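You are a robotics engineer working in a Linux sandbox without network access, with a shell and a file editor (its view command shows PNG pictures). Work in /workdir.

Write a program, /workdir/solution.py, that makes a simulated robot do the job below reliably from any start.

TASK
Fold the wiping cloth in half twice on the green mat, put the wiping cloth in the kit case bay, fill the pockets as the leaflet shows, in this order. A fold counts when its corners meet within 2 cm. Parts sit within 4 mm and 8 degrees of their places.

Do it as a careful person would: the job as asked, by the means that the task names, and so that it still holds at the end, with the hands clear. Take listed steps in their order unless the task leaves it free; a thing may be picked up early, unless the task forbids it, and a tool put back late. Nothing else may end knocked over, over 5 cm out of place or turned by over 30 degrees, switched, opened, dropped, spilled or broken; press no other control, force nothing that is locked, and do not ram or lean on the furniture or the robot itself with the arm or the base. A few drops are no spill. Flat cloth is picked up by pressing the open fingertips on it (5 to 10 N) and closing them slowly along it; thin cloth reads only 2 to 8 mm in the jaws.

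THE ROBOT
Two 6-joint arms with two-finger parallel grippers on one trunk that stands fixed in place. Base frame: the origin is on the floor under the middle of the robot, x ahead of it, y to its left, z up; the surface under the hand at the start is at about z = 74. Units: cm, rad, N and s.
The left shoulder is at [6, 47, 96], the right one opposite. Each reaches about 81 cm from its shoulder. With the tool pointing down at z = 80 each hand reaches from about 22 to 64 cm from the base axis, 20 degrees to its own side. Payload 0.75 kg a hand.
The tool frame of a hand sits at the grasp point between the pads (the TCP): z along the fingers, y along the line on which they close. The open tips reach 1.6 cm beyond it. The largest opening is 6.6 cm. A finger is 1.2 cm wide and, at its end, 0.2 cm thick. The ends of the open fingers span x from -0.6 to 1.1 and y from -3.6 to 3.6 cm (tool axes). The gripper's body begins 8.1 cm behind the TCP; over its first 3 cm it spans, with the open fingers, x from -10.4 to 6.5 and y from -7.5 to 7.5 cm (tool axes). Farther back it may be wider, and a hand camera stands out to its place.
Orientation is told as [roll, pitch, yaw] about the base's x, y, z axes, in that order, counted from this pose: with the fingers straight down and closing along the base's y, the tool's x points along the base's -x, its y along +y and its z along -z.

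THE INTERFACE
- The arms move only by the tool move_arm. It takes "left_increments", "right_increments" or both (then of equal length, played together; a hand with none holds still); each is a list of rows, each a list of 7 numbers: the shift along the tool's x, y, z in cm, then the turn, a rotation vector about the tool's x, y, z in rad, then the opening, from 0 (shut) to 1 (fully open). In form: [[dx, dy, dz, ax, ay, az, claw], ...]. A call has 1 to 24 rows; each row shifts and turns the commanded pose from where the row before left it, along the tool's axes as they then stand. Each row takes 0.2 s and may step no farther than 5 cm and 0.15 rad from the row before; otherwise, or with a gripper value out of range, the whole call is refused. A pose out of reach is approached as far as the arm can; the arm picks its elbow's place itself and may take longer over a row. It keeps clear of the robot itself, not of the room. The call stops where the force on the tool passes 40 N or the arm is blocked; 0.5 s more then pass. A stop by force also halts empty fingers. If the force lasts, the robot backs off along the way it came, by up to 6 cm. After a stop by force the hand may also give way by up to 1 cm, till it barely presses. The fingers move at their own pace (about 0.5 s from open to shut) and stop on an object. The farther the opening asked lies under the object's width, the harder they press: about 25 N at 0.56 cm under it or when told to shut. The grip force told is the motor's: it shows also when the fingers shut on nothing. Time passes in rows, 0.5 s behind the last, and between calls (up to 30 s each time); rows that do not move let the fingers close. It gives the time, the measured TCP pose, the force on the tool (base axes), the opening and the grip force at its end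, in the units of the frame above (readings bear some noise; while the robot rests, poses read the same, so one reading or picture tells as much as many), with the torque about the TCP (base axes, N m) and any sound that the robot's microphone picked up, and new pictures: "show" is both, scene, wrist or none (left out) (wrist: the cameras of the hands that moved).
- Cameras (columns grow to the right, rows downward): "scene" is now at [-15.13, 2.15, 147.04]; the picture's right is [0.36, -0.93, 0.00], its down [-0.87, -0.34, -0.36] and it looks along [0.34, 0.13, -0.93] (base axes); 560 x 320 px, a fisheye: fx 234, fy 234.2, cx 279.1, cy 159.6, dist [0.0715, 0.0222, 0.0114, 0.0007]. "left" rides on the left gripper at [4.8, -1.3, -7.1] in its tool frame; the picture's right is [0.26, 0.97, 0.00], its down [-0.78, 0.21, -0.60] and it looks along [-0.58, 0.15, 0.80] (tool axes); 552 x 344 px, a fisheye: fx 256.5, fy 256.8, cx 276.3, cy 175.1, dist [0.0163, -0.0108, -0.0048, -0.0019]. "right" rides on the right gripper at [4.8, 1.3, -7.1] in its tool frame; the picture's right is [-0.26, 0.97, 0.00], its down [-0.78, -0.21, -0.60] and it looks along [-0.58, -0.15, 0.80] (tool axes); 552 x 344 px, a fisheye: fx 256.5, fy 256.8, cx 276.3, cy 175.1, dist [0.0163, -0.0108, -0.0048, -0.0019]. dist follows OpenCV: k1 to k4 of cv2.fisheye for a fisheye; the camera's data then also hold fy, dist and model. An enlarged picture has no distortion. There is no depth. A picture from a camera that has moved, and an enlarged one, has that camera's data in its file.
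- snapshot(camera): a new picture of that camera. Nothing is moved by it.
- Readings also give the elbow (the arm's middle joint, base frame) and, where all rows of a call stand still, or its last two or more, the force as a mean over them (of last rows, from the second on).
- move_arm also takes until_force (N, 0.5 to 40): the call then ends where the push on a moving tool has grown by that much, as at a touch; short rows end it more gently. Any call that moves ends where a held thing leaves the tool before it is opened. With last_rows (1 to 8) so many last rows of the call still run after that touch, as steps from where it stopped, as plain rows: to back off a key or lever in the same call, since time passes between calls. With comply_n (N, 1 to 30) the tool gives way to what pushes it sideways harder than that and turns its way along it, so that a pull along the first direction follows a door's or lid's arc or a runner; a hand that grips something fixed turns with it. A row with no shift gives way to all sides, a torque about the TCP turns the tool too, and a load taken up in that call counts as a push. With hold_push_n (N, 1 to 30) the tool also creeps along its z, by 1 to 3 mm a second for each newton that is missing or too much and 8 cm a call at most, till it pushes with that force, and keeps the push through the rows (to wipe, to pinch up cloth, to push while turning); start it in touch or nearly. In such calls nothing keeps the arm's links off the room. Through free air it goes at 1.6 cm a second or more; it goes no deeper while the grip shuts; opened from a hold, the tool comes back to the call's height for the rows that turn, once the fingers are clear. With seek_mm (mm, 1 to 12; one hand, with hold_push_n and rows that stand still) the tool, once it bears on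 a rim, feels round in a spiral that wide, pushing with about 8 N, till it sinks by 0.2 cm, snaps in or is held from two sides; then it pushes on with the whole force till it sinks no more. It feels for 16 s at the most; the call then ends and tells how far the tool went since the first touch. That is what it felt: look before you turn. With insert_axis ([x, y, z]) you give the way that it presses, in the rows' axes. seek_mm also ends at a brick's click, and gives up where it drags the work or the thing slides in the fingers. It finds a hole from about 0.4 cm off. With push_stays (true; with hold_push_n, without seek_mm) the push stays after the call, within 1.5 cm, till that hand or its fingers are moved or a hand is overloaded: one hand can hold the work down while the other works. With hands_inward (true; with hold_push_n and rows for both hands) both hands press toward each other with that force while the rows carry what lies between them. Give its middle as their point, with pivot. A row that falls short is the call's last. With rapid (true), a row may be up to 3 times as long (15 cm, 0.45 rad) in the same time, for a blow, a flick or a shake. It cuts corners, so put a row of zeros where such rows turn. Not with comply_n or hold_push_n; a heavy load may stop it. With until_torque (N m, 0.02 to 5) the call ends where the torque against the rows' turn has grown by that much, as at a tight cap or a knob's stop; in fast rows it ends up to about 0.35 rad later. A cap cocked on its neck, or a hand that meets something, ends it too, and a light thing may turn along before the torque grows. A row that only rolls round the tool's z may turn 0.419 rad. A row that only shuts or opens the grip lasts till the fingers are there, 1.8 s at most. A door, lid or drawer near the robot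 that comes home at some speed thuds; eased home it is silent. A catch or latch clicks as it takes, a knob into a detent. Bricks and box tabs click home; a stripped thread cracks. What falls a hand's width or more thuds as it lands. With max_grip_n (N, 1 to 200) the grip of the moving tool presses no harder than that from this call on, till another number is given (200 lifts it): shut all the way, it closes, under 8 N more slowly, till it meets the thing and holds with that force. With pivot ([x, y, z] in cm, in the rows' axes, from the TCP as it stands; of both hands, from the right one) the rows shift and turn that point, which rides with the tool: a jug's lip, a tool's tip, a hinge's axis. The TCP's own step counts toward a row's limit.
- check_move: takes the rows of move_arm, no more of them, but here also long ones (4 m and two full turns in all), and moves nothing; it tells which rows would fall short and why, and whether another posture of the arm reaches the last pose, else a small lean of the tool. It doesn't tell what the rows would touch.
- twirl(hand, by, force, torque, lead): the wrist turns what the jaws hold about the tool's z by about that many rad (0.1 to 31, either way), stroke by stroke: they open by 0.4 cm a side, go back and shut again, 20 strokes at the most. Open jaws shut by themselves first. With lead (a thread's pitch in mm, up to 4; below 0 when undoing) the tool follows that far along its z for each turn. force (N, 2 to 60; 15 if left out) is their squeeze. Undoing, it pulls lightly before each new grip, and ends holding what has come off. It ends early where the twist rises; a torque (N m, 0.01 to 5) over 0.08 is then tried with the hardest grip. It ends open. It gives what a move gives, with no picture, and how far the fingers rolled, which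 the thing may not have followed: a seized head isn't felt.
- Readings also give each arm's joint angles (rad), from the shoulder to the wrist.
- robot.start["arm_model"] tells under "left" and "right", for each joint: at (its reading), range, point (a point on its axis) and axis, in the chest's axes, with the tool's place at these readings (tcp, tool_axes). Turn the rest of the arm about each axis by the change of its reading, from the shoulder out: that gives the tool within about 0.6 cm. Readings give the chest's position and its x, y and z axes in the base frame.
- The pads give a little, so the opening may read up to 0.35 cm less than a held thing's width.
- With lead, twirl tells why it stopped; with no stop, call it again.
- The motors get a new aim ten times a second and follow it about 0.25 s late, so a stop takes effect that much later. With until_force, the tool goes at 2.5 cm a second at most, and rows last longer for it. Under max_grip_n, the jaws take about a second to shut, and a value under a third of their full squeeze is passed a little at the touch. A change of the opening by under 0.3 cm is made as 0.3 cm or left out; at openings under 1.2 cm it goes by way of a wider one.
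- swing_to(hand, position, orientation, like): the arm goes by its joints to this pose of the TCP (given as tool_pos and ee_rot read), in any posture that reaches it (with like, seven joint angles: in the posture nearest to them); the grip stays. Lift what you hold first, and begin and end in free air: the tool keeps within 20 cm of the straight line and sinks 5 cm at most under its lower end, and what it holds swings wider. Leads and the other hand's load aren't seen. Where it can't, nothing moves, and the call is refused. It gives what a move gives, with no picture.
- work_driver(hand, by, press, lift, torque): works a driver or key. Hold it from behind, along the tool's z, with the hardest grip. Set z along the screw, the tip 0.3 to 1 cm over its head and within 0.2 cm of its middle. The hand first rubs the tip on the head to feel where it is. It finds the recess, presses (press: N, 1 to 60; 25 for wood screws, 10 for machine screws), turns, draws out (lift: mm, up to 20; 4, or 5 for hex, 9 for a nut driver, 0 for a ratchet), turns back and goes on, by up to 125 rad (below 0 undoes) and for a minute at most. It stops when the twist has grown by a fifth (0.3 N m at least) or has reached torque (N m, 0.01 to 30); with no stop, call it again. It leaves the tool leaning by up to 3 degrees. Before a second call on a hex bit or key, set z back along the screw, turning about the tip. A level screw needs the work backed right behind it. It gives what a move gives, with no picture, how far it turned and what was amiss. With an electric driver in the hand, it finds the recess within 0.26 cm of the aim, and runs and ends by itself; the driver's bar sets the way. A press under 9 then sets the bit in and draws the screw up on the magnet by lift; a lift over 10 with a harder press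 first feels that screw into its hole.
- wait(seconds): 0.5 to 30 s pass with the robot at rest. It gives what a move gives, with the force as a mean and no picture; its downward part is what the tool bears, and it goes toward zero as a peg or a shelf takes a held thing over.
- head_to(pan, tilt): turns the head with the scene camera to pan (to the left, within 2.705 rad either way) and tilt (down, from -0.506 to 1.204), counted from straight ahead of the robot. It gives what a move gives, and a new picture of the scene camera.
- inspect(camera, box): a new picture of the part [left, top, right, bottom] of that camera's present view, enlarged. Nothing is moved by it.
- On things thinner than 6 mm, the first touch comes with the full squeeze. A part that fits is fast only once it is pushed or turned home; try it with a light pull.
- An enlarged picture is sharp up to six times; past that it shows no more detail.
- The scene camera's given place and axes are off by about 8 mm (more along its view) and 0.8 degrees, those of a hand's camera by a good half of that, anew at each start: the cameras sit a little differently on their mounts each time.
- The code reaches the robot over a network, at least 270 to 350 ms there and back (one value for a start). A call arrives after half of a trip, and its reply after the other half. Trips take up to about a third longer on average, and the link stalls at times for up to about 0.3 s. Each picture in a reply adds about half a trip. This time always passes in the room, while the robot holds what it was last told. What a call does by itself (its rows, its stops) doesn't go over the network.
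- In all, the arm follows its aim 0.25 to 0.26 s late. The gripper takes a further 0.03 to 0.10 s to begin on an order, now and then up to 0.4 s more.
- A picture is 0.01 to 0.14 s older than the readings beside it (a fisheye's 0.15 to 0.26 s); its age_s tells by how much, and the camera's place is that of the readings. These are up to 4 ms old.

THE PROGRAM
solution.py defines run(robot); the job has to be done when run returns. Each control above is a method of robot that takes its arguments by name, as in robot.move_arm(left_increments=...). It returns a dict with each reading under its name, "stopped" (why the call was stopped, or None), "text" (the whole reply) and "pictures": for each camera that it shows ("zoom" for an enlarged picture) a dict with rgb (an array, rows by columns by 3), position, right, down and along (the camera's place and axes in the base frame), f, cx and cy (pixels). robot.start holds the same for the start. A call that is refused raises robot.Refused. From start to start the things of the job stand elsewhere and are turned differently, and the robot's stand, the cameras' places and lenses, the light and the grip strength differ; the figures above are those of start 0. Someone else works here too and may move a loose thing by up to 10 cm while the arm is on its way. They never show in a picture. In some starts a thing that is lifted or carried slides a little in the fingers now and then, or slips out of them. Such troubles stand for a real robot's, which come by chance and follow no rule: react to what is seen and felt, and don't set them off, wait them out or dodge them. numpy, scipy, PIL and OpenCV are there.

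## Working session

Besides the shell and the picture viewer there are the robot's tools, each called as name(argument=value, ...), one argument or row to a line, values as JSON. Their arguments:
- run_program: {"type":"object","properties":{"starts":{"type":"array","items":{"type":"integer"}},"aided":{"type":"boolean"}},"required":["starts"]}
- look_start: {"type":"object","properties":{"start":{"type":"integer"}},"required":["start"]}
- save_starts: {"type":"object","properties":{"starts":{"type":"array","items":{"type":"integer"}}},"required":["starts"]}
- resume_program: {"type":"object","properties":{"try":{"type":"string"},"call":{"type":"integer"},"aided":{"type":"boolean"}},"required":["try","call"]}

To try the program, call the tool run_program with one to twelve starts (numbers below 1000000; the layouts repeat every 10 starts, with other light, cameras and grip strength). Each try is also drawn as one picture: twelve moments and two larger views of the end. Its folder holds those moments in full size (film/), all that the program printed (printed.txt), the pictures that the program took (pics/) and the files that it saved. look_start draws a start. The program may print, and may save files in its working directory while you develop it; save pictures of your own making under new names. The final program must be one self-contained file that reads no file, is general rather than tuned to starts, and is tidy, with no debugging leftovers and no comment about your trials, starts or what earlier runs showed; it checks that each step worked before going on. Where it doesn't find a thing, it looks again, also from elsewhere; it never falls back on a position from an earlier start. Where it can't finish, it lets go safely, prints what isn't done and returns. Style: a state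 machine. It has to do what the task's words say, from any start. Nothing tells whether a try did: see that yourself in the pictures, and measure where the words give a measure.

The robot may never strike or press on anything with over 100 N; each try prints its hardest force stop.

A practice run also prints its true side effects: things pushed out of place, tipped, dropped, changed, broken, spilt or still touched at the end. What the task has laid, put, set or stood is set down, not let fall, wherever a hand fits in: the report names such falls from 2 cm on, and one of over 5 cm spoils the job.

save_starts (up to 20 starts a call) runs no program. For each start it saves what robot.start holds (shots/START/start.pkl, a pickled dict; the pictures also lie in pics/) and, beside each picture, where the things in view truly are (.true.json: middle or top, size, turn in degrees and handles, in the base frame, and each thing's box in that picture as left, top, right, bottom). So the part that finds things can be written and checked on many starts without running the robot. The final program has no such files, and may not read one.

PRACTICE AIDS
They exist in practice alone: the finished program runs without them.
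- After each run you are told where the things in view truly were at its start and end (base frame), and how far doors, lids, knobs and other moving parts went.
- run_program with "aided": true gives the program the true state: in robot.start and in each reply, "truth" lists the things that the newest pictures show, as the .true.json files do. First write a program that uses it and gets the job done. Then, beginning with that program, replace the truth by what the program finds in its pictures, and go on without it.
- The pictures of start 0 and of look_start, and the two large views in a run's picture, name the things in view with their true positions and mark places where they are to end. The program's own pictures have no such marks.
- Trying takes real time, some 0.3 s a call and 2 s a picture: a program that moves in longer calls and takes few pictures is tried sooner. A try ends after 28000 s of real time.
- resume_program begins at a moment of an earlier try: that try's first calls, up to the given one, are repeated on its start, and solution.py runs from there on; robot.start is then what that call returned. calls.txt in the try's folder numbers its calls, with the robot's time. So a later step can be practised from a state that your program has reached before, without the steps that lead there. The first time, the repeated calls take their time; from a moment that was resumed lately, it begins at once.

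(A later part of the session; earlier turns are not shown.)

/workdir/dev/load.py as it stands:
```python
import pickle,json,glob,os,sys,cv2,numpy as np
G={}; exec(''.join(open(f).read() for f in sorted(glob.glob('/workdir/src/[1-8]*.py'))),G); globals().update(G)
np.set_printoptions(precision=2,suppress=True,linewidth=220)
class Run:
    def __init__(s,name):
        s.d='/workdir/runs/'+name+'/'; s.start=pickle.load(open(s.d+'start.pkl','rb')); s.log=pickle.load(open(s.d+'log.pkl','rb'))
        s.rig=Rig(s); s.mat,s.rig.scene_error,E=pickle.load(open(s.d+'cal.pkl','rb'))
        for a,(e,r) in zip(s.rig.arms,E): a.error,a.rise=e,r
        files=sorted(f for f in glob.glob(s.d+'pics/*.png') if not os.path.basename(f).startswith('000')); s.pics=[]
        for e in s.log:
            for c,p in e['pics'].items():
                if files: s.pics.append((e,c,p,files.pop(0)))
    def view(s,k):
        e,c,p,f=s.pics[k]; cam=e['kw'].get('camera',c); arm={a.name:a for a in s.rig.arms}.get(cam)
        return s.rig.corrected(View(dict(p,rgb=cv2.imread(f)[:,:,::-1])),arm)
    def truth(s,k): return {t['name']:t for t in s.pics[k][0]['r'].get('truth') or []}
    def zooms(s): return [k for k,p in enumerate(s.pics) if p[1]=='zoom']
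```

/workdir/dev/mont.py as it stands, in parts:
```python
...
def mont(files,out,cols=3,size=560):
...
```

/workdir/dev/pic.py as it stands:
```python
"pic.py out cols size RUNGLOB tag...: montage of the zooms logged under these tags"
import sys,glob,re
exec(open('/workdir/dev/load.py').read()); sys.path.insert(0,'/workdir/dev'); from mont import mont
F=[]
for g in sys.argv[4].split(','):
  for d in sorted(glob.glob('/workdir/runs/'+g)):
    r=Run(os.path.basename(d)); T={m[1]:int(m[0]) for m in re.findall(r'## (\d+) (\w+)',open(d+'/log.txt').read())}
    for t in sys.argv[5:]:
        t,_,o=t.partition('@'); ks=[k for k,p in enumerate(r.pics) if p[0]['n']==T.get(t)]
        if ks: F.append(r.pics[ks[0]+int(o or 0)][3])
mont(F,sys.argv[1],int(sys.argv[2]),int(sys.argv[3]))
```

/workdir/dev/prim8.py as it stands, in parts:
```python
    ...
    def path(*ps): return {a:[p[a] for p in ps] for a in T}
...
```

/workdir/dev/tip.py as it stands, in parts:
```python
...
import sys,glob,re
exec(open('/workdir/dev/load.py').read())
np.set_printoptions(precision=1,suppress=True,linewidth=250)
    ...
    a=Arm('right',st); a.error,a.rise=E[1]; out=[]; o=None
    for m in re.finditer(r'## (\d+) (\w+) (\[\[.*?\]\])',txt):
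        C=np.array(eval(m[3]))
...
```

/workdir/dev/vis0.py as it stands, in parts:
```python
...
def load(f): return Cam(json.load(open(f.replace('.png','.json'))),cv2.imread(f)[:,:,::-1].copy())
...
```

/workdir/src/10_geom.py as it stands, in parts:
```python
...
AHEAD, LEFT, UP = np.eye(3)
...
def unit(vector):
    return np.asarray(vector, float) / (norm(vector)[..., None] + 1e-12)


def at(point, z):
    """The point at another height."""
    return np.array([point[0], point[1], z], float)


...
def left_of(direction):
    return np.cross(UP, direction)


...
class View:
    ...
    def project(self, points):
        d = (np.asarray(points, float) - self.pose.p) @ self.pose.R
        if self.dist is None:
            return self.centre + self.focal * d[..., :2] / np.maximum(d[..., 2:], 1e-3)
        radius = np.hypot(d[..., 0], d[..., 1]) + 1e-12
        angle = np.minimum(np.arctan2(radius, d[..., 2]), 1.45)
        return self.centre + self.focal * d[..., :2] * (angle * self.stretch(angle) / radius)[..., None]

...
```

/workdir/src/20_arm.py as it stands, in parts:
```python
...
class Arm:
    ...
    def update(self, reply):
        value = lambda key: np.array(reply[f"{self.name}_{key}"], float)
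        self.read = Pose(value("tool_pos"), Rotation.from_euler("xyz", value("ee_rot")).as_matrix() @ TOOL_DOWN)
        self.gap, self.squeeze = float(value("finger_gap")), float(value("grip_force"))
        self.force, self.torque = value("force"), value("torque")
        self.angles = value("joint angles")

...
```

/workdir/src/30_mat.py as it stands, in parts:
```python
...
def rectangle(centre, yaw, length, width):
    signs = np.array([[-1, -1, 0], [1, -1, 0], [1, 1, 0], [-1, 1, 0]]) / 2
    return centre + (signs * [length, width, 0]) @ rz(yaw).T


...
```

View /workdir/view/a.png

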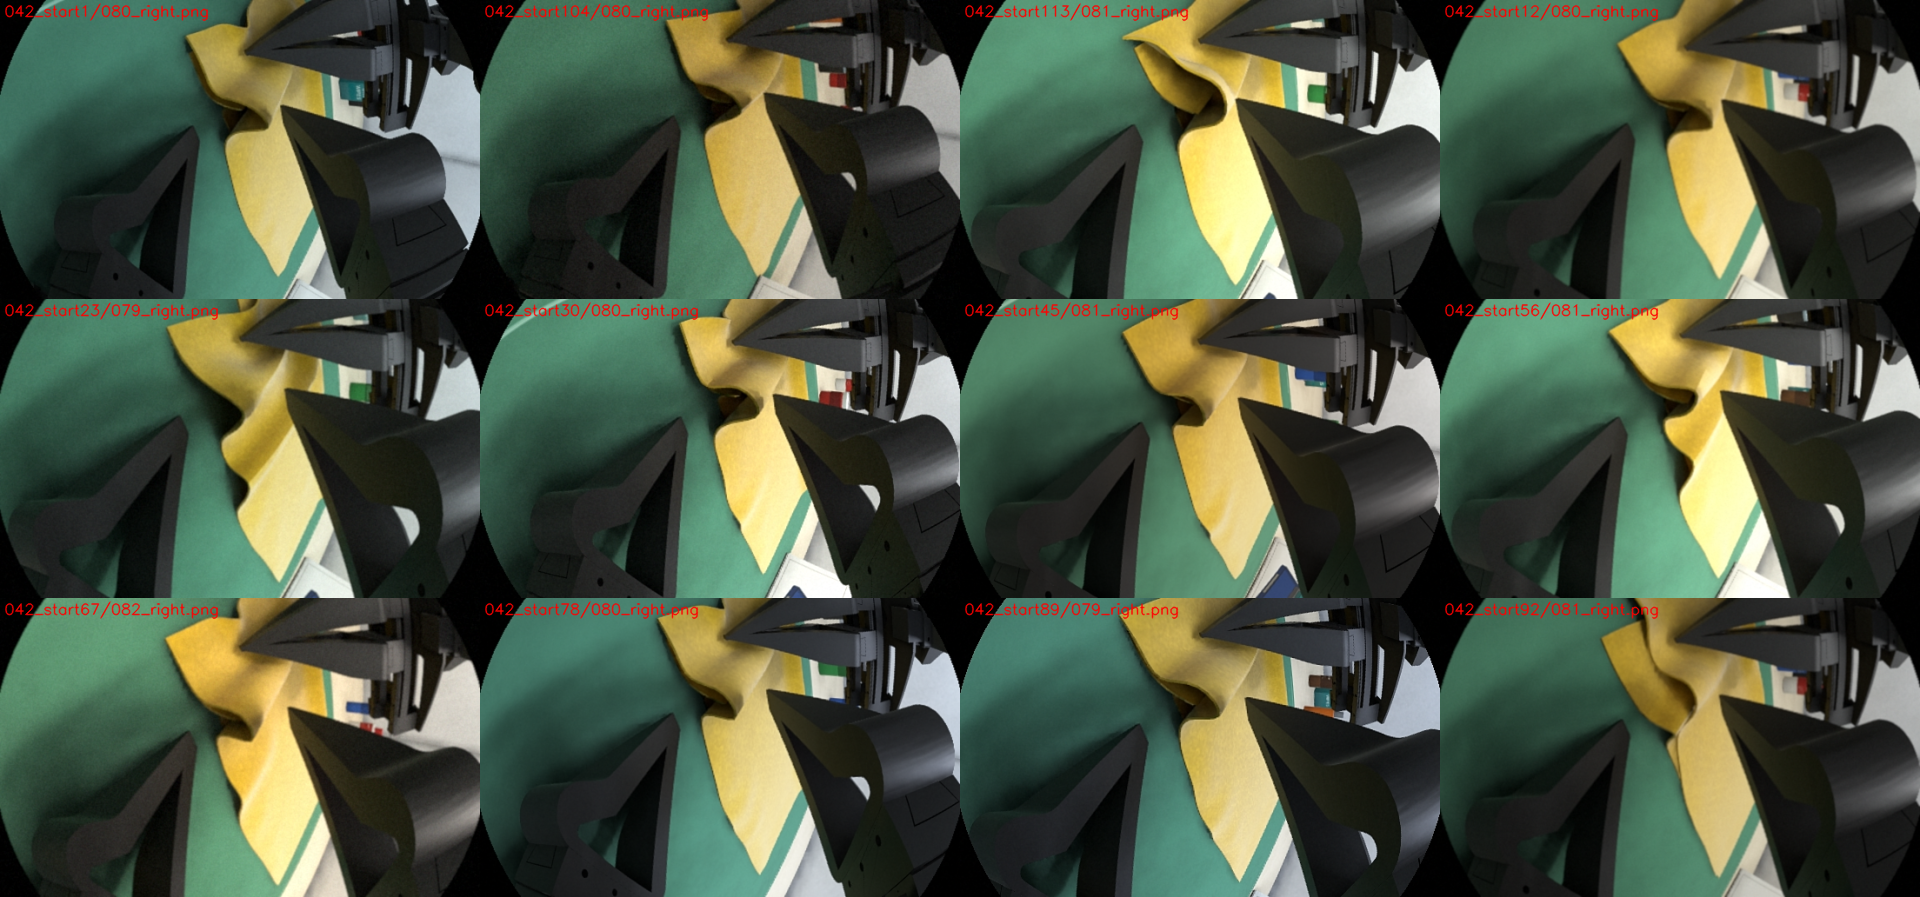

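View /workdir/view/b.png

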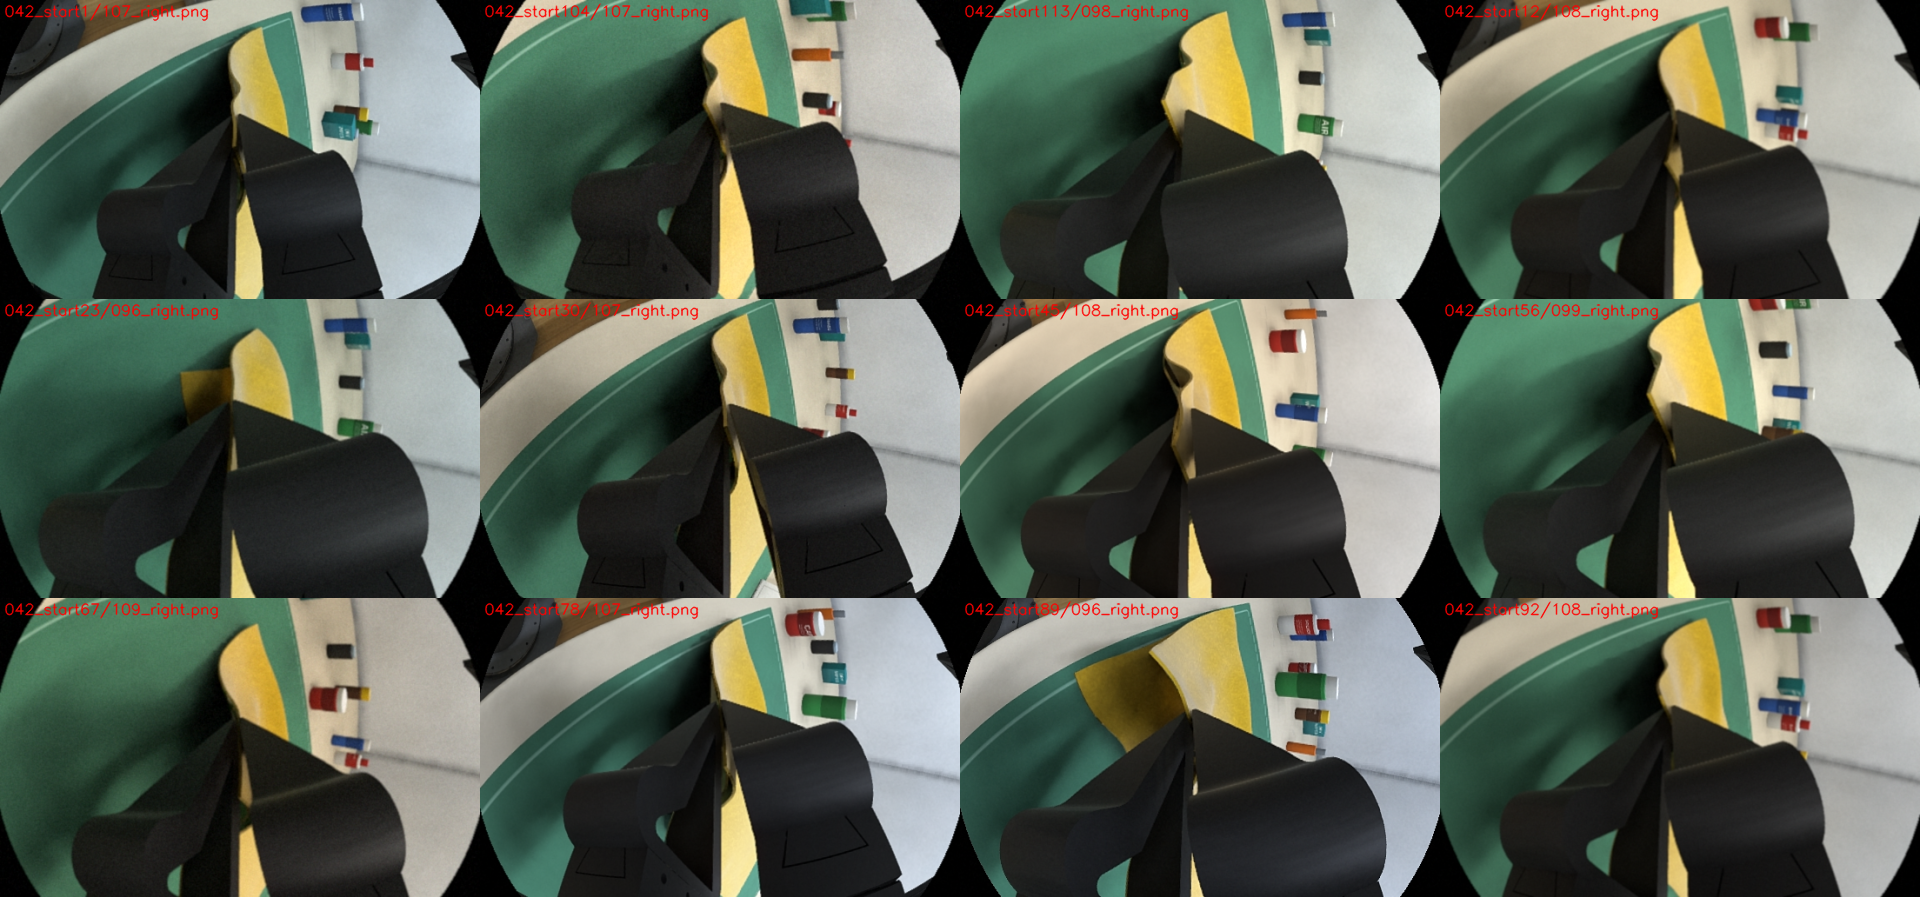

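```bash
cd /workdir && grep -E "MISS1" runs/042_start*/log.txt | cut -c1-200; for s in 23 92; do head -12 runs/042_start$s/log.txt | cut -c1-220; done; python3 dev/pic.py view/a.png 4 400 '042_start23,042_start92' fold1 turned arch under
```

```text
runs/042_start1/log.txt:MISS1 [ 0.1 -0.8] [ 0.1 -0.5]
runs/042_start1/log.txt:MISS1 [-0.9 -0.1] [-0.7 -0.1] len 32.1 31.9 -0.01
runs/042_start104/log.txt:MISS1 [ 0.3 -1.3] [ 0.7 -0.8]
runs/042_start104/log.txt:MISS1 [-1.4 -0.7] [-1.4 -0.5] len 31.7 31.7 -0.07
runs/042_start113/log.txt:MISS1 [ 0.1 -0.7] [ 0.3 -0.6]
runs/042_start113/log.txt:MISS1 [-0.7 -0.1] [-0.6 -0.3] len 31.5 31.4 0.0
runs/042_start12/log.txt:MISS1 [ 0.  -0.8] [ 0.3 -0.7]
runs/042_start12/log.txt:MISS1 [-0.9 -0.2] [-0.8 -0.3] len 31.7 31.6 -0.01
runs/042_start23/log.txt:MISS1 [-0.2  0.5] [ 5.9 -1.5]
runs/042_start23/log.txt:MISS1 [0.3 0.1] [-0.5 -5.9] len 31.5 31.9 0.0
runs/042_start30/log.txt:MISS1 [ 0.4 -0.9] [ 0.9 -0.3]
runs/042_start30/log.txt:MISS1 [-0.9 -0.4] [-0.9 -0.6] len 31.8 31.8 -0.08
runs/042_start45/log.txt:MISS1 [ 0.4 -0.6] [ 0.5 -0.4]
runs/042_start45/log.txt:MISS1 [-0.7 -0.4] [-0.6 -0.5] len 31.9 31.8 -0.07
runs/042_start56/log.txt:MISS1 [ 0.1 -0.7] [ 0.5 -0.5]
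runs/042_start56/log.txt:MISS1 [-0.7 -0.2] [-0.7 -0.5] len 31.4 31.4 -0.02
runs/042_start67/log.txt:MISS1 [ 0.1 -0.9] [ 0.2 -0.8]
runs/042_start67/log.txt:MISS1 [-0.9 -0.3] [-0.9 -0.3] len 31.4 31.4 -0.01
runs/042_start78/log.txt:MISS1 [ 0.1 -0.9] [ 0.1 -0.6]
runs/042_start78/log.txt:MISS1 [-1.  -0.2] [-1.  -0.2] len 31.6 31.6 -0.01
runs/042_start89/log.txt:MISS1 [ 0.1 -0.7] [ 0.1 -0.6]
runs/042_start89/log.txt:MISS1 [-0.8 -0.1] [-0.7 -0.1] len 31.5 31.4 0.01
runs/042_start92/log.txt:MISS1 [ 0.2 -2.1] [-2.7 -1.8]
runs/042_start92/log.txt:MISS1 [-2.2 -0.3] [-1.8  2.6] len 32.0 31.7 0.0
mat [42.85  5.02 -0.86] 0.6258333333333334 0.995 rise 0.052049399251458926 dq [-1.44 -0.51  0.62  3.08  0.19 -1.15] [-3.07 -1.35  1.06  7.05  2.64  1.92]
VAR {'pin2': 0, 'flap': 2.4, 'under': 3.4, 'hem': 3.2}
## 23 start [[24.3, 23.9, 74.1], [22.4, -8.4, 74.1], [54.5, -10.9, 74.1], [56.5, 21.3, 74.1]] 1.0 74.3 pairs [32.3 32.2 32.4 32.3] diag [46.1 45.2] xy 46.1
seen [38.67  6.13  0.  ] 33.76599884033203 32.94703674316406 1031.58
30 LIFT l [38.81 20.78 80.76] tilt [-2.3  1.1] F [ 1.6 -4.2 -3.3] Tx -0.17 gap 0.22 28.8
30 LIFT r [36.43 -8.02 79.97] tilt [-2.5 -2.1] F [-0.8  1.6 -2.5] Tx 0.06 gap 0.22 29.5
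## 39 fold1 [[51.2, 22.0, 74.1], [46.6, -8.2, 74.1], [52.5, -9.7, 74.1], [51.0, 22.5, 74.2]] 0.53 75.8 pairs [ 0.5  6.1 30.5 32.2] diag [31.7 31. ] xy 32.2
MISS1 [-0.2  0.5] [ 5.9 -1.5]
## 49 turned [[59.3, -1.2, 74.1], [28.2, 3.6, 74.1], [27.7, -2.3, 74.1], [59.6, -1.1, 74.3]] 0.53 75.8 pairs [ 0.4  5.9 31.5 31.9] diag [31.6 31.8] xy 31.9
MISS1 [0.3 0.1] [-0.5 -5.9] len 31.5 31.9 0.0
## 62 arch [[59.3, -1.2, 74.1], [28.7, 3.2, 74.1], [31.2, -2.5, 74.1], [59.6, -1.1, 74.3]] 0.51 76.4 pairs [ 0.4  6.2 30.9 28.4] diag [28.1 31.2] xy 31.2
## 65 under [[59.3, -1.2, 74.1], [28.8, 3.2, 74.1], [31.3, -2.4, 75.0], [59.6, -1.1, 74.3]] 0.51 76.1 pairs [ 0.4  6.2 30.8 28.3] diag [28.  31.1] xy 31.1
mat [48.42  0.27  0.53] 0.465 0.78 rise 0.039630015893922226 dq [ 0.88  0.04 -0.3  -1.33  2.14  2.76] [ 1.17 -0.4   0.77 -3.09 -1.77 -5.44]
VAR {'pin2': 1, 'flap': 3.0, 'under': 3.0, 'hem': 2.4}
## 23 start [[28.0, 17.2, 74.1], [31.8, -14.9, 74.1], [63.9, -11.7, 74.1], [60.1, 20.4, 74.1]] 1.0 74.3 pairs [32.3 32.3 32.3 32.3] diag [46.1 45.2] xy 46.1
seen [46.06  2.73  0.  ] 33.60382080078125 32.90504837036133 1022.805
30 LIFT l [42.97 16.96 80.32] tilt [-2.7  0.7] F [ 0.8 -5.3 -3. ] Tx -0.17 gap 0.29 4.9
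30 LIFT r [ 46.17 -10.68  79.83] tilt [-3.2 -1.3] F [-1.7  6.  -2.8] Tx 0.15 gap 0.24 22.4
## 39 fold1 [[51.0, 19.9, 74.1], [50.4, -12.5, 74.1], [47.7, -14.3, 74.1], [51.2, 17.8, 74.2]] 0.53 75.6 pairs [ 2.1  3.2 32.4 32.3] diag [34.4 30.3] xy 34.4
MISS1 [ 0.2 -2.1] [-2.7 -1.8]
## 49 turned [[60.2, -3.6, 74.1], [28.2, -3.8, 74.1], [26.4, -1.2, 74.1], [58.0, -3.9, 74.2]] 0.52 75.6 pairs [ 2.2  3.2 32.  31.7] diag [33.9 29.8] xy 33.9
MISS1 [-2.2 -0.3] [-1.8  2.6] len 32.0 31.7 0.0
## 62 arch [[62.3, -2.8, 74.1], [32.4, -4.3, 74.1], [30.6, -2.3, 74.5], [60.1, -3.2, 74.2]] 0.52 75.9 pairs [ 2.2  2.7 29.9 29.5] diag [31.7 27.7] xy 31.7
## 65 under [[62.3, -2.8, 74.1], [34.0, -4.1, 74.1], [30.6, -2.3, 74.1], [60.1, -3.2, 74.2]] 0.51 76.7 pairs [ 2.2  3.8 28.3 29.5] diag [31.7 26.1] xy 31.7
```

View /workdir/view/a.png

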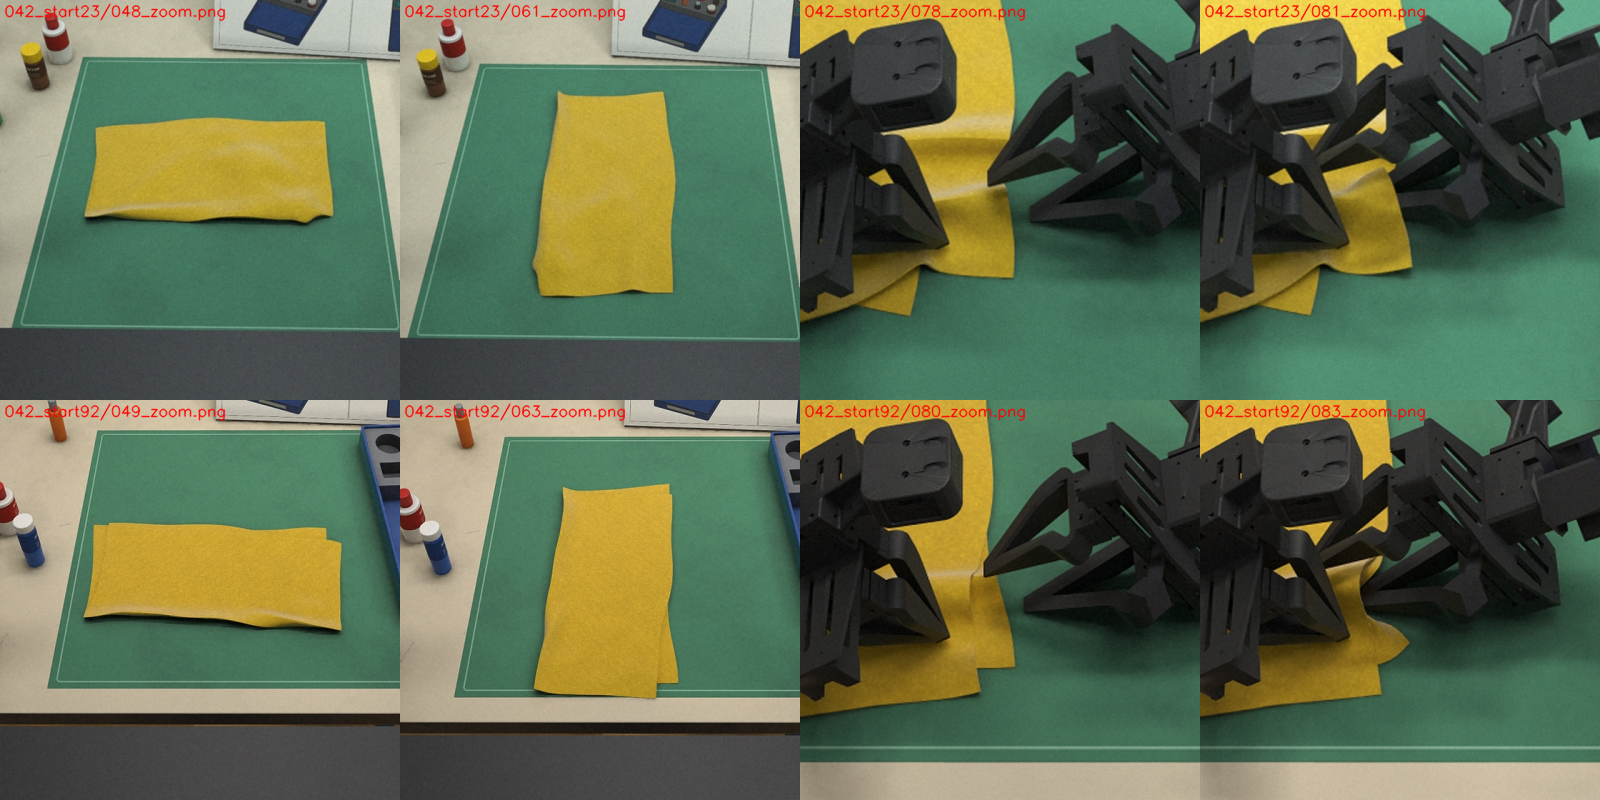

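```bash
cd /workdir && cat > /tmp/g.py <<'E'
import pickle,sys,numpy as np
for r in sys.argv[3:]:
    L=pickle.load(open('/workdir/runs/%s/log.pkl'%r,'rb')); print(r)
    for e in L[int(sys.argv[1]):int(sys.argv[2])]:
        x=e['r']
        if 'left_tool_pos' in x: print(' ',e['n'],x['t'],x['left_tool_pos'],x['left_finger_gap'],x['left_grip_force'],x['left_force'],'|',x['right_tool_pos'],x['right_finger_gap'],x['right_grip_force'],x['right_force'],x['stopped'])
E
python3 /tmp/g.py 26 36 042_start23 041_start23 042_start92 041_start92; grep -h "^30 LIFT" runs/04[012]_start*/log.txt | awk '{print $(NF-1), $NF}' | tr '\n' ';'
```

```text
042_start23
  27 39.4 [40.69, 20.3, 76.26] 4.4 0.0 [1.5, -0.6, 2.6] | [37.19, -5.75, 75.6] 4.4 0.2 [-1.0, -2.8, 2.0] None
  28 41.8 [40.82, 20.21, 75.81] 4.4 0.0 [0.0, 0.6, 11.9] | [37.32, -5.54, 75.55] 4.4 0.0 [-0.8, -2.7, 10.5] None
  29 55.4 [40.82, 20.22, 75.81] 0.24 29.1 [-0.7, 0.9, 9.1] | [37.36, -5.51, 75.56] 0.46 3.7 [-0.4, -1.6, 9.3] None
  30 57.4 [39.24, 20.71, 80.6] 0.22 28.8 [1.6, -4.2, -3.3] | [36.77, -6.69, 79.27] 0.22 29.5 [-0.8, 1.6, -2.5] None
  31 59.8 [40.01, 20.38, 93.37] 0.22 29.0 [-0.1, -1.0, -2.3] | [37.83, -5.98, 93.08] 0.22 28.9 [-0.2, 0.2, -2.9] None
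  32 62.8 [53.83, 20.07, 95.37] 0.22 29.1 [-10.0, 5.0, -2.1] | [53.22, -6.63, 95.28] 0.22 28.1 [-8.5, -5.7, -1.7] None
  33 68.4 [38.79, 20.41, 77.72] 0.22 29.2 [3.8, -4.2, -0.6] | [38.06, -5.73, 76.96] 0.22 28.9 [3.3, 6.0, -2.9] None
  34 70.2 [36.51, 19.96, 76.65] 0.22 29.1 [1.3, -2.2, 2.1] | [35.79, -5.13, 76.75] 0.22 29.0 [4.2, 3.7, 8.1] None
  35 71.6 [35.1, 20.31, 75.97] 2.56 0.0 [4.3, -1.9, 1.1] | [34.86, -5.24, 76.43] 2.48 0.1 [7.6, 5.9, 3.4] None
  36 74.6 [30.86, 20.63, 84.29] 2.6 0.1 [-0.7, 1.4, -3.9] | [29.81, -5.93, 83.89] 2.62 0.0 [-0.2, -0.2, -2.8] None
041_start23
  27 39.5 [40.4, 20.56, 76.07] 4.4 0.1 [1.6, -1.0, 1.6] | [37.51, -5.91, 75.84] 4.4 0.1 [1.2, 1.3, 1.5] None
  28 42.0 [40.51, 20.49, 75.81] 4.4 0.0 [-2.9, 1.5, 11.2] | [37.6, -5.79, 75.56] 4.42 0.3 [-2.1, -2.9, 10.9] None
  29 55.8 [40.45, 20.49, 75.82] 0.4 4.0 [2.0, -0.3, 9.2] | [37.62, -5.74, 75.56] 0.22 29.1 [-0.4, -1.8, 8.1] None
  30 58.0 [38.97, 20.47, 80.51] 0.22 29.1 [0.2, -4.5, -3.5] | [36.68, -6.51, 79.59] 0.22 29.0 [0.3, 4.3, -3.9] None
  31 60.2 [40.46, 20.4, 93.41] 0.22 28.9 [-0.4, -0.6, -3.4] | [37.87, -6.22, 92.85] 0.22 29.0 [0.1, 0.5, -2.9] None
  32 63.2 [53.94, 20.28, 95.44] 0.22 28.9 [-9.7, 5.9, -2.2] | [53.36, -6.65, 95.37] 0.22 29.2 [-2.5, -3.1, -0.6] None
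  33 68.9 [38.73, 20.43, 77.71] 0.22 29.1 [4.0, -4.7, -1.8] | [37.85, -5.61, 77.18] 0.22 28.9 [3.1, 6.4, -3.3] None
  34 70.7 [36.48, 20.12, 76.6] 0.22 29.4 [1.8, -1.9, 1.0] | [35.29, -5.46, 76.0] 0.22 28.5 [3.8, 5.1, 3.0] None
  35 72.1 [35.1, 20.47, 76.0] 2.58 0.1 [2.6, -3.4, -0.4] | [34.92, -5.47, 76.43] 2.48 0.0 [8.5, 3.4, 4.2] None
  36 75.1 [30.9, 20.7, 84.23] 2.58 0.1 [0.6, 0.4, -3.4] | [29.56, -5.88, 83.93] 2.62 0.0 [1.0, 0.1, -2.7] None
042_start92
  27 41.8 [44.38, 16.11, 76.23] 4.4 0.0 [-0.8, 0.5, 1.8] | [47.79, -10.79, 76.51] 4.4 0.2 [0.6, 0.4, 0.8] None
  28 44.4 [44.59, 15.97, 75.75] 4.41 0.8 [-2.0, 2.0, 11.0] | [47.91, -10.7, 75.98] 4.44 0.9 [-1.5, -1.5, 11.6] None
  29 53.4 [44.59, 15.95, 75.75] 0.3 4.8 [0.8, -0.5, 8.4] | [48.0, -10.63, 75.99] 0.25 22.1 [-1.9, -1.9, 8.8] None
  30 55.5 [43.2, 16.35, 80.16] 0.29 4.9 [0.8, -5.3, -3.0] | [45.99, -10.92, 79.86] 0.24 22.4 [-1.7, 6.0, -2.8] None
  31 58.0 [44.37, 16.3, 93.28] 0.29 4.7 [-0.5, -2.7, -4.1] | [47.66, -10.82, 93.45] 0.24 22.7 [-0.9, 2.8, -2.9] None
  32 61.1 [53.74, 16.94, 95.89] 0.28 4.2 [-2.9, -0.7, 0.5] | [53.18, -10.74, 96.29] 0.24 22.1 [-1.4, 1.7, 0.2] None
  33 66.9 [38.28, 16.8, 77.94] 0.28 4.5 [3.4, -10.6, -2.3] | [38.53, -11.05, 77.45] 0.23 22.0 [2.9, 10.0, -1.8] None
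  34 68.8 [35.78, 16.69, 76.6] 0.28 4.1 [1.6, -6.6, 0.6] | [36.21, -11.05, 76.04] 0.24 21.8 [2.6, 8.2, -0.3] None
  35 70.2 [34.75, 17.32, 76.1] 2.5 0.0 [5.7, -3.9, 0.4] | [35.74, -11.48, 76.01] 2.44 0.1 [7.3, 5.1, 3.8] None
  36 73.3 [30.36, 17.47, 84.49] 2.61 0.1 [-0.2, 1.5, -3.0] | [30.22, -11.29, 83.77] 2.6 0.0 [0.5, -1.5, -2.0] None
041_start92
  27 41.8 [44.34, 16.18, 76.15] 4.4 0.0 [1.9, -1.3, 2.5] | [47.53, -10.93, 76.25] 4.4 0.1 [-1.8, -1.1, 1.6] None
  28 44.4 [44.39, 16.15, 75.73] 4.4 0.0 [-1.6, 2.4, 11.2] | [47.72, -10.77, 75.97] 4.4 0.9 [-5.5, -4.4, 9.0] None
  29 52.8 [44.41, 16.13, 75.73] 0.39 4.5 [0.1, 1.7, 9.7] | [47.84, -10.63, 75.97] 0.36 5.8 [-2.9, -2.3, 8.9] None
  30 55.0 [43.19, 16.57, 79.99] 0.3 2.6 [-0.1, -4.2, -2.6] | [46.14, -11.15, 79.64] 0.26 3.8 [-1.2, 3.8, -3.1] None
  31 57.5 [44.64, 16.5, 93.23] 0.3 2.7 [0.2, 0.0, -3.1] | [47.84, -10.94, 93.98] 0.26 3.3 [-2.9, -1.5, -1.8] None
  32 60.5 [53.67, 16.84, 95.8] 0.3 3.2 [-10.7, 5.7, -2.6] | [53.0, -10.67, 95.76] 0.26 3.3 [-2.8, -1.8, 0.0] None
  33 66.2 [38.27, 16.79, 77.93] 0.3 2.3 [3.1, -5.5, -1.9] | [38.47, -11.09, 77.32] 0.26 3.6 [3.6, 6.1, -2.9] None
  34 68.1 [35.71, 16.73, 76.53] 0.29 2.2 [1.7, -2.5, 0.6] | [36.1, -11.02, 76.04] 0.26 3.2 [2.6, 2.9, -0.1] None
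  35 69.5 [34.47, 17.01, 76.11] 2.54 0.0 [4.8, -4.5, -0.4] | [35.48, -11.17, 76.04] 2.51 0.0 [6.5, 4.1, 4.0] None
  36 72.5 [30.5, 17.28, 84.6] 2.62 0.1 [0.1, 1.6, -3.6] | [30.34, -11.05, 83.87] 2.64 0.2 [0.5, -0.3, -3.1] None
0.3 6.7;0.26 5.7;0.26 26.1;0.22 26.3;0.28 3.0;0.25 27.8;0.23 23.3;0.27 2.6;0.2 29.1;0.22 29.0;0.23 33.0;0.29 4.9;0.29 2.4;0.26 23.1;0.24 33.1;0.24 33.4;0.27 3.0;0.23 4.2;0.23 32.8;0.26 5.7;0.22 32.7;0.19 33.1;0.3 3.0;0.25 6.3;0.22 33.6;0.26 5.6;0.29 3.7;0.22 26.3;0.28 5.7;0.2 28.5;0.23 23.3;0.27 22.6;0.22 29.1;0.22 29.0;0.29 6.3;0.29 7.7;0.26 22.7;0.22 23.1;0.27 6.7;0.24 33.6;0.27 5.7;0.23 5.9;0.23 33.0;0.21 33.0;0.22 33.7;0.19 32.9;0.3 2.6;0.26 3.8;0.3 4.4;0.3 3.6;0.3 3.8;0.19 27.6;0.28 5.2;0.25 4.4;0.23 23.3;0.3 3.3;0.22 28.8;0.22 29.5;0.23 32.6;0.26 4.5;0.29 4.6;0.22 23.1;0.24 33.1;0.27 7.3;0.27 4.7;0.27 4.8;0.23 33.0;0.26 4.0;0.22 33.7;0.22 33.0;0.29 4.9;0.24 22.4;
```

```bash
cd /workdir && python3 - <<'E'
import sys; sys.path.insert(0,'dev'); from mont import mont
import glob
F=[]
for r in ('042_start23','042_start92'):
    f=sorted(glob.glob('runs/%s/pics/*.png'%r)); print([x.split('/')[-1] for x in f[26:50]]); print(sorted(glob.glob('runs/%s/film/*'%r))[:13])
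E
```

```text
['092_right.png', '095_zoom.png', '096_right.png', '099_zoom.png', '108_zoom.png', '111_zoom.png', '112_right.png', '113_zoom.png', '115_zoom.png', '120_zoom.png', '123_zoom.png', '124_right.png', '128_zoom.png', '132_zoom.png']
['runs/042_start23/film/00_0s.png', 'runs/042_start23/film/01_11s.png', 'runs/042_start23/film/02_35s.png', 'runs/042_start23/film/03_55s.png', 'runs/042_start23/film/04_68s.png', 'runs/042_start23/film/05_82s.png', 'runs/042_start23/film/06_103s.png', 'runs/042_start23/film/07_118s.png', 'runs/042_start23/film/08_133s.png', 'runs/042_start23/film/09_149s.png', 'runs/042_start23/film/10_178s.png', 'runs/042_start23/film/11_200s.png']
['102_right.png', '107_zoom.png', '108_right.png', '110_zoom.png', '120_zoom.png', '122_zoom.png', '123_right.png', '124_zoom.png', '127_zoom.png', '131_zoom.png', '135_zoom.png', '136_right.png', '139_zoom.png', '144_zoom.png']
['runs/042_start92/film/00_0s.png', 'runs/042_start92/film/01_21s.png', 'runs/042_start92/film/02_33s.png', 'runs/042_start92/film/03_53s.png', 'runs/042_start92/film/04_73s.png', 'runs/042_start92/film/05_86s.png', 'runs/042_start92/film/06_106s.png', 'runs/042_start92/film/07_118s.png', 'runs/042_start92/film/08_142s.png', 'runs/042_start92/film/09_170s.png', 'runs/042_start92/film/10_193s.png', 'runs/042_start92/film/11_220s.png']
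```

```bash
cd /workdir && python3 - <<'E'
import sys; sys.path.insert(0,'dev'); from mont import mont
import glob
F=['runs/042_start23/film/03_55s.png','runs/042_start23/film/04_68s.png','runs/042_start23/film/05_82s.png','runs/042_start92/film/03_53s.png','runs/042_start92/film/04_73s.png','runs/042_start92/film/05_86s.png']
mont(F,'view/a.png',3,640)
E
grep -h MISS1 runs/03[3-9]_start*/log.txt runs/04*_start*/log.txt | grep -v len | awk '{gsub(/[\[\]]/," "); a=sqrt($2*$2+$3*$3); b=sqrt($4*$4+$5*$5); n++; if(a>1.5||b>1.5){k++; print}} END{print k, n}'
```

```text
MISS1   1.5 -0.6    3.  -0.7 
MISS1   0.1 -0.7    3.2 -1.  
MISS1   0.4 -0.5    2.7 -0.5 
MISS1   0.5 -0.6    2.  -0.6 
MISS1   0.1 -0.7    3.3 -1.1 
MISS1  -0.2  0.5    5.9 -1.5 
MISS1   0.2 -2.1   -2.7 -1.8 
7 110
```

View /workdir/view/a.png

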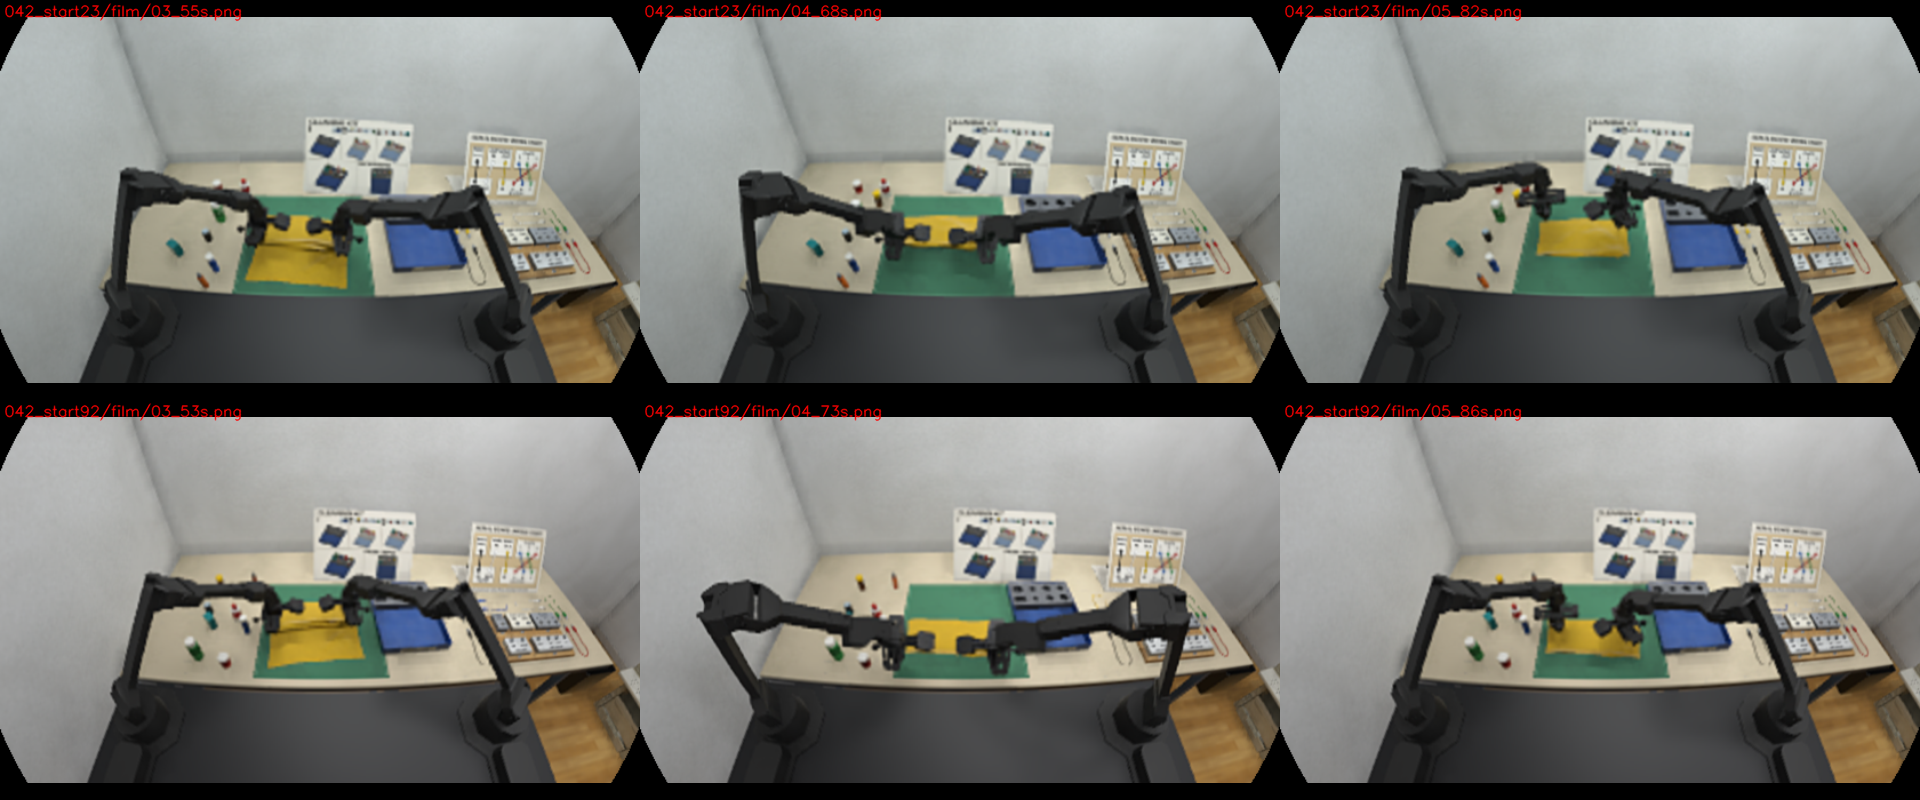

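```bash
cd /workdir && cat > dev/mouth.py <<'E'
import sys,glob,re
exec(open('/workdir/dev/load.py').read())
T=[]
for d in sorted(glob.glob('/workdir/runs/'+sys.argv[1]),key=lambda d:int(d.split('start')[-1])):
    r=Run(os.path.basename(d)); txt=open(d+'/log.txt').read(); n={m[1]:int(m[0]) for m in re.findall(r'## (\d+) (\w+)',txt)}[sys.argv[2]]
    k=[k for k,p in enumerate(r.pics) if p[0]['n']==n+1][0]; v=r.view(k)
    e=[e for e in r.log[:n] if 'right_tool_pos' in e['r']][-1]; L,R=r.rig.arms; L.update(e['r']); R.update(e['r'])
    P=R.pose; low=R.tip-P.R[:,1]*np.sign(P.R[2,1])*R.gap/2; al=-P.R[:,0]*[1,1,0]; al=unit(al); inw=left_of(al)
    S=40; xs=np.arange(-6,4,1/S); zs=np.arange(4,-1,-1/S)
    G_=at(low,74)+inw*float(sys.argv[3])+xs[None,:,None]*al+zs[:,None,None]*UP
    px=v.project(G_).astype(np.float32); im=cv2.remap(v.rgb,px[...,0],px[...,1],cv2.INTER_CUBIC).clip(0,255); im=(255*(im/255)**.55).astype(np.uint8).copy()
    X=lambda x:int((x+6)*S); Z=lambda z:int((4-z)*S)
    cv2.rectangle(im,(X(-.6),Z(.5)),(X(.6),Z(0)),(255,0,0),1); cv2.line(im,(0,Z(0)),(399,Z(0)),(0,0,255),1); x=(L.tip-low)@al; cv2.line(im,(X(x),Z(-1)),(X(x),Z(0)),(255,0,255),2)
    cv2.putText(im,d.split('start')[-1],(4,18),0,.6,(255,0,0),2); T.append(im)
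while len(T)%4: T.append(T[0]*0)
cv2.imwrite('/workdir/view/a.png',np.vstack([np.hstack(T[i:i+4]) for i in range(0,len(T),4)])[:,:,::-1])
E
python3 dev/mouth.py '042_start*' arch 1.3
```

```text
(no output)
```

View /workdir/view/a.png

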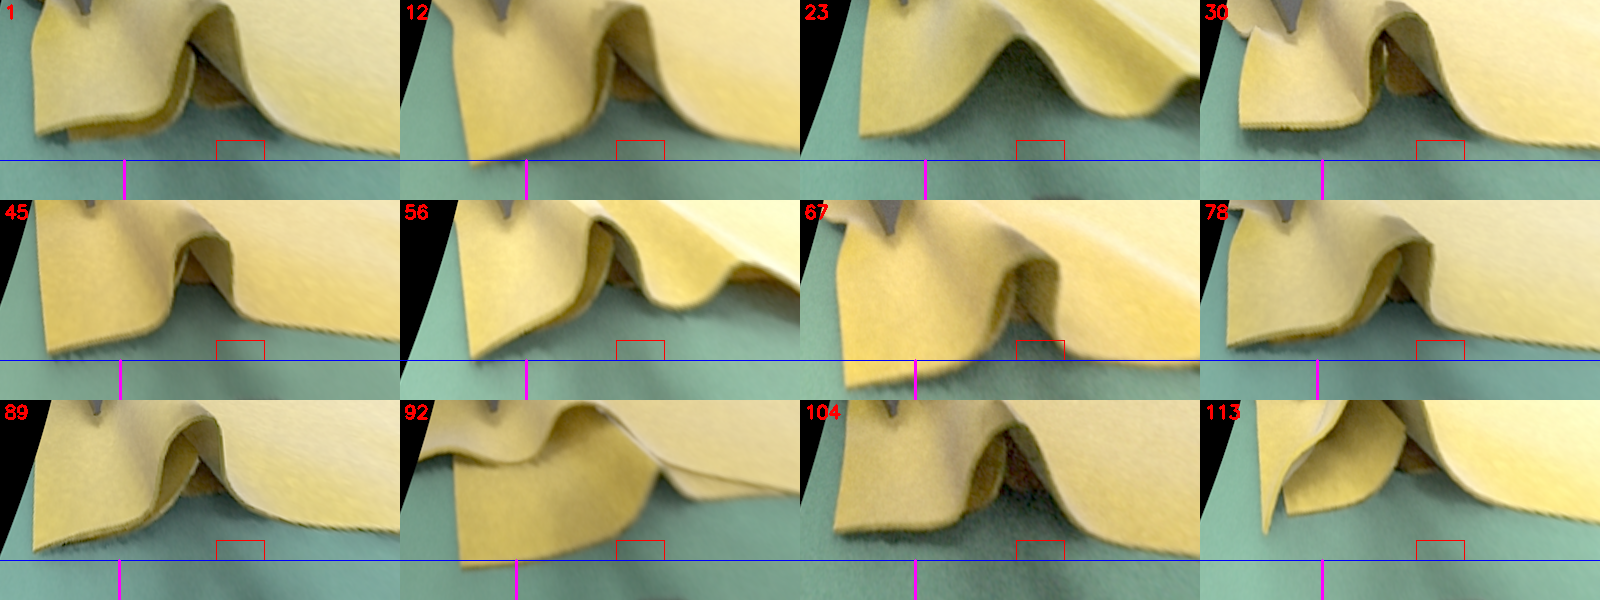

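```bash
cd /workdir && sed -e 's/S=40; xs=np.arange(-6,4,1\/S); zs=np.arange(4,-1,-1\/S)/S=40; xs=np.arange(-6,4,1\/S); zs=np.arange(8,-1,-1\/S)/; s/zs\[:,None,None\]\*UP/zs[:,None,None]*inw/; s/(4-z)/(8-z)/; s/\*\*.55/**.42/' dev/mouth.py > dev/mouth2.py && python3 dev/mouth2.py '042_start*' arch 0
```

```text
(no output)
```

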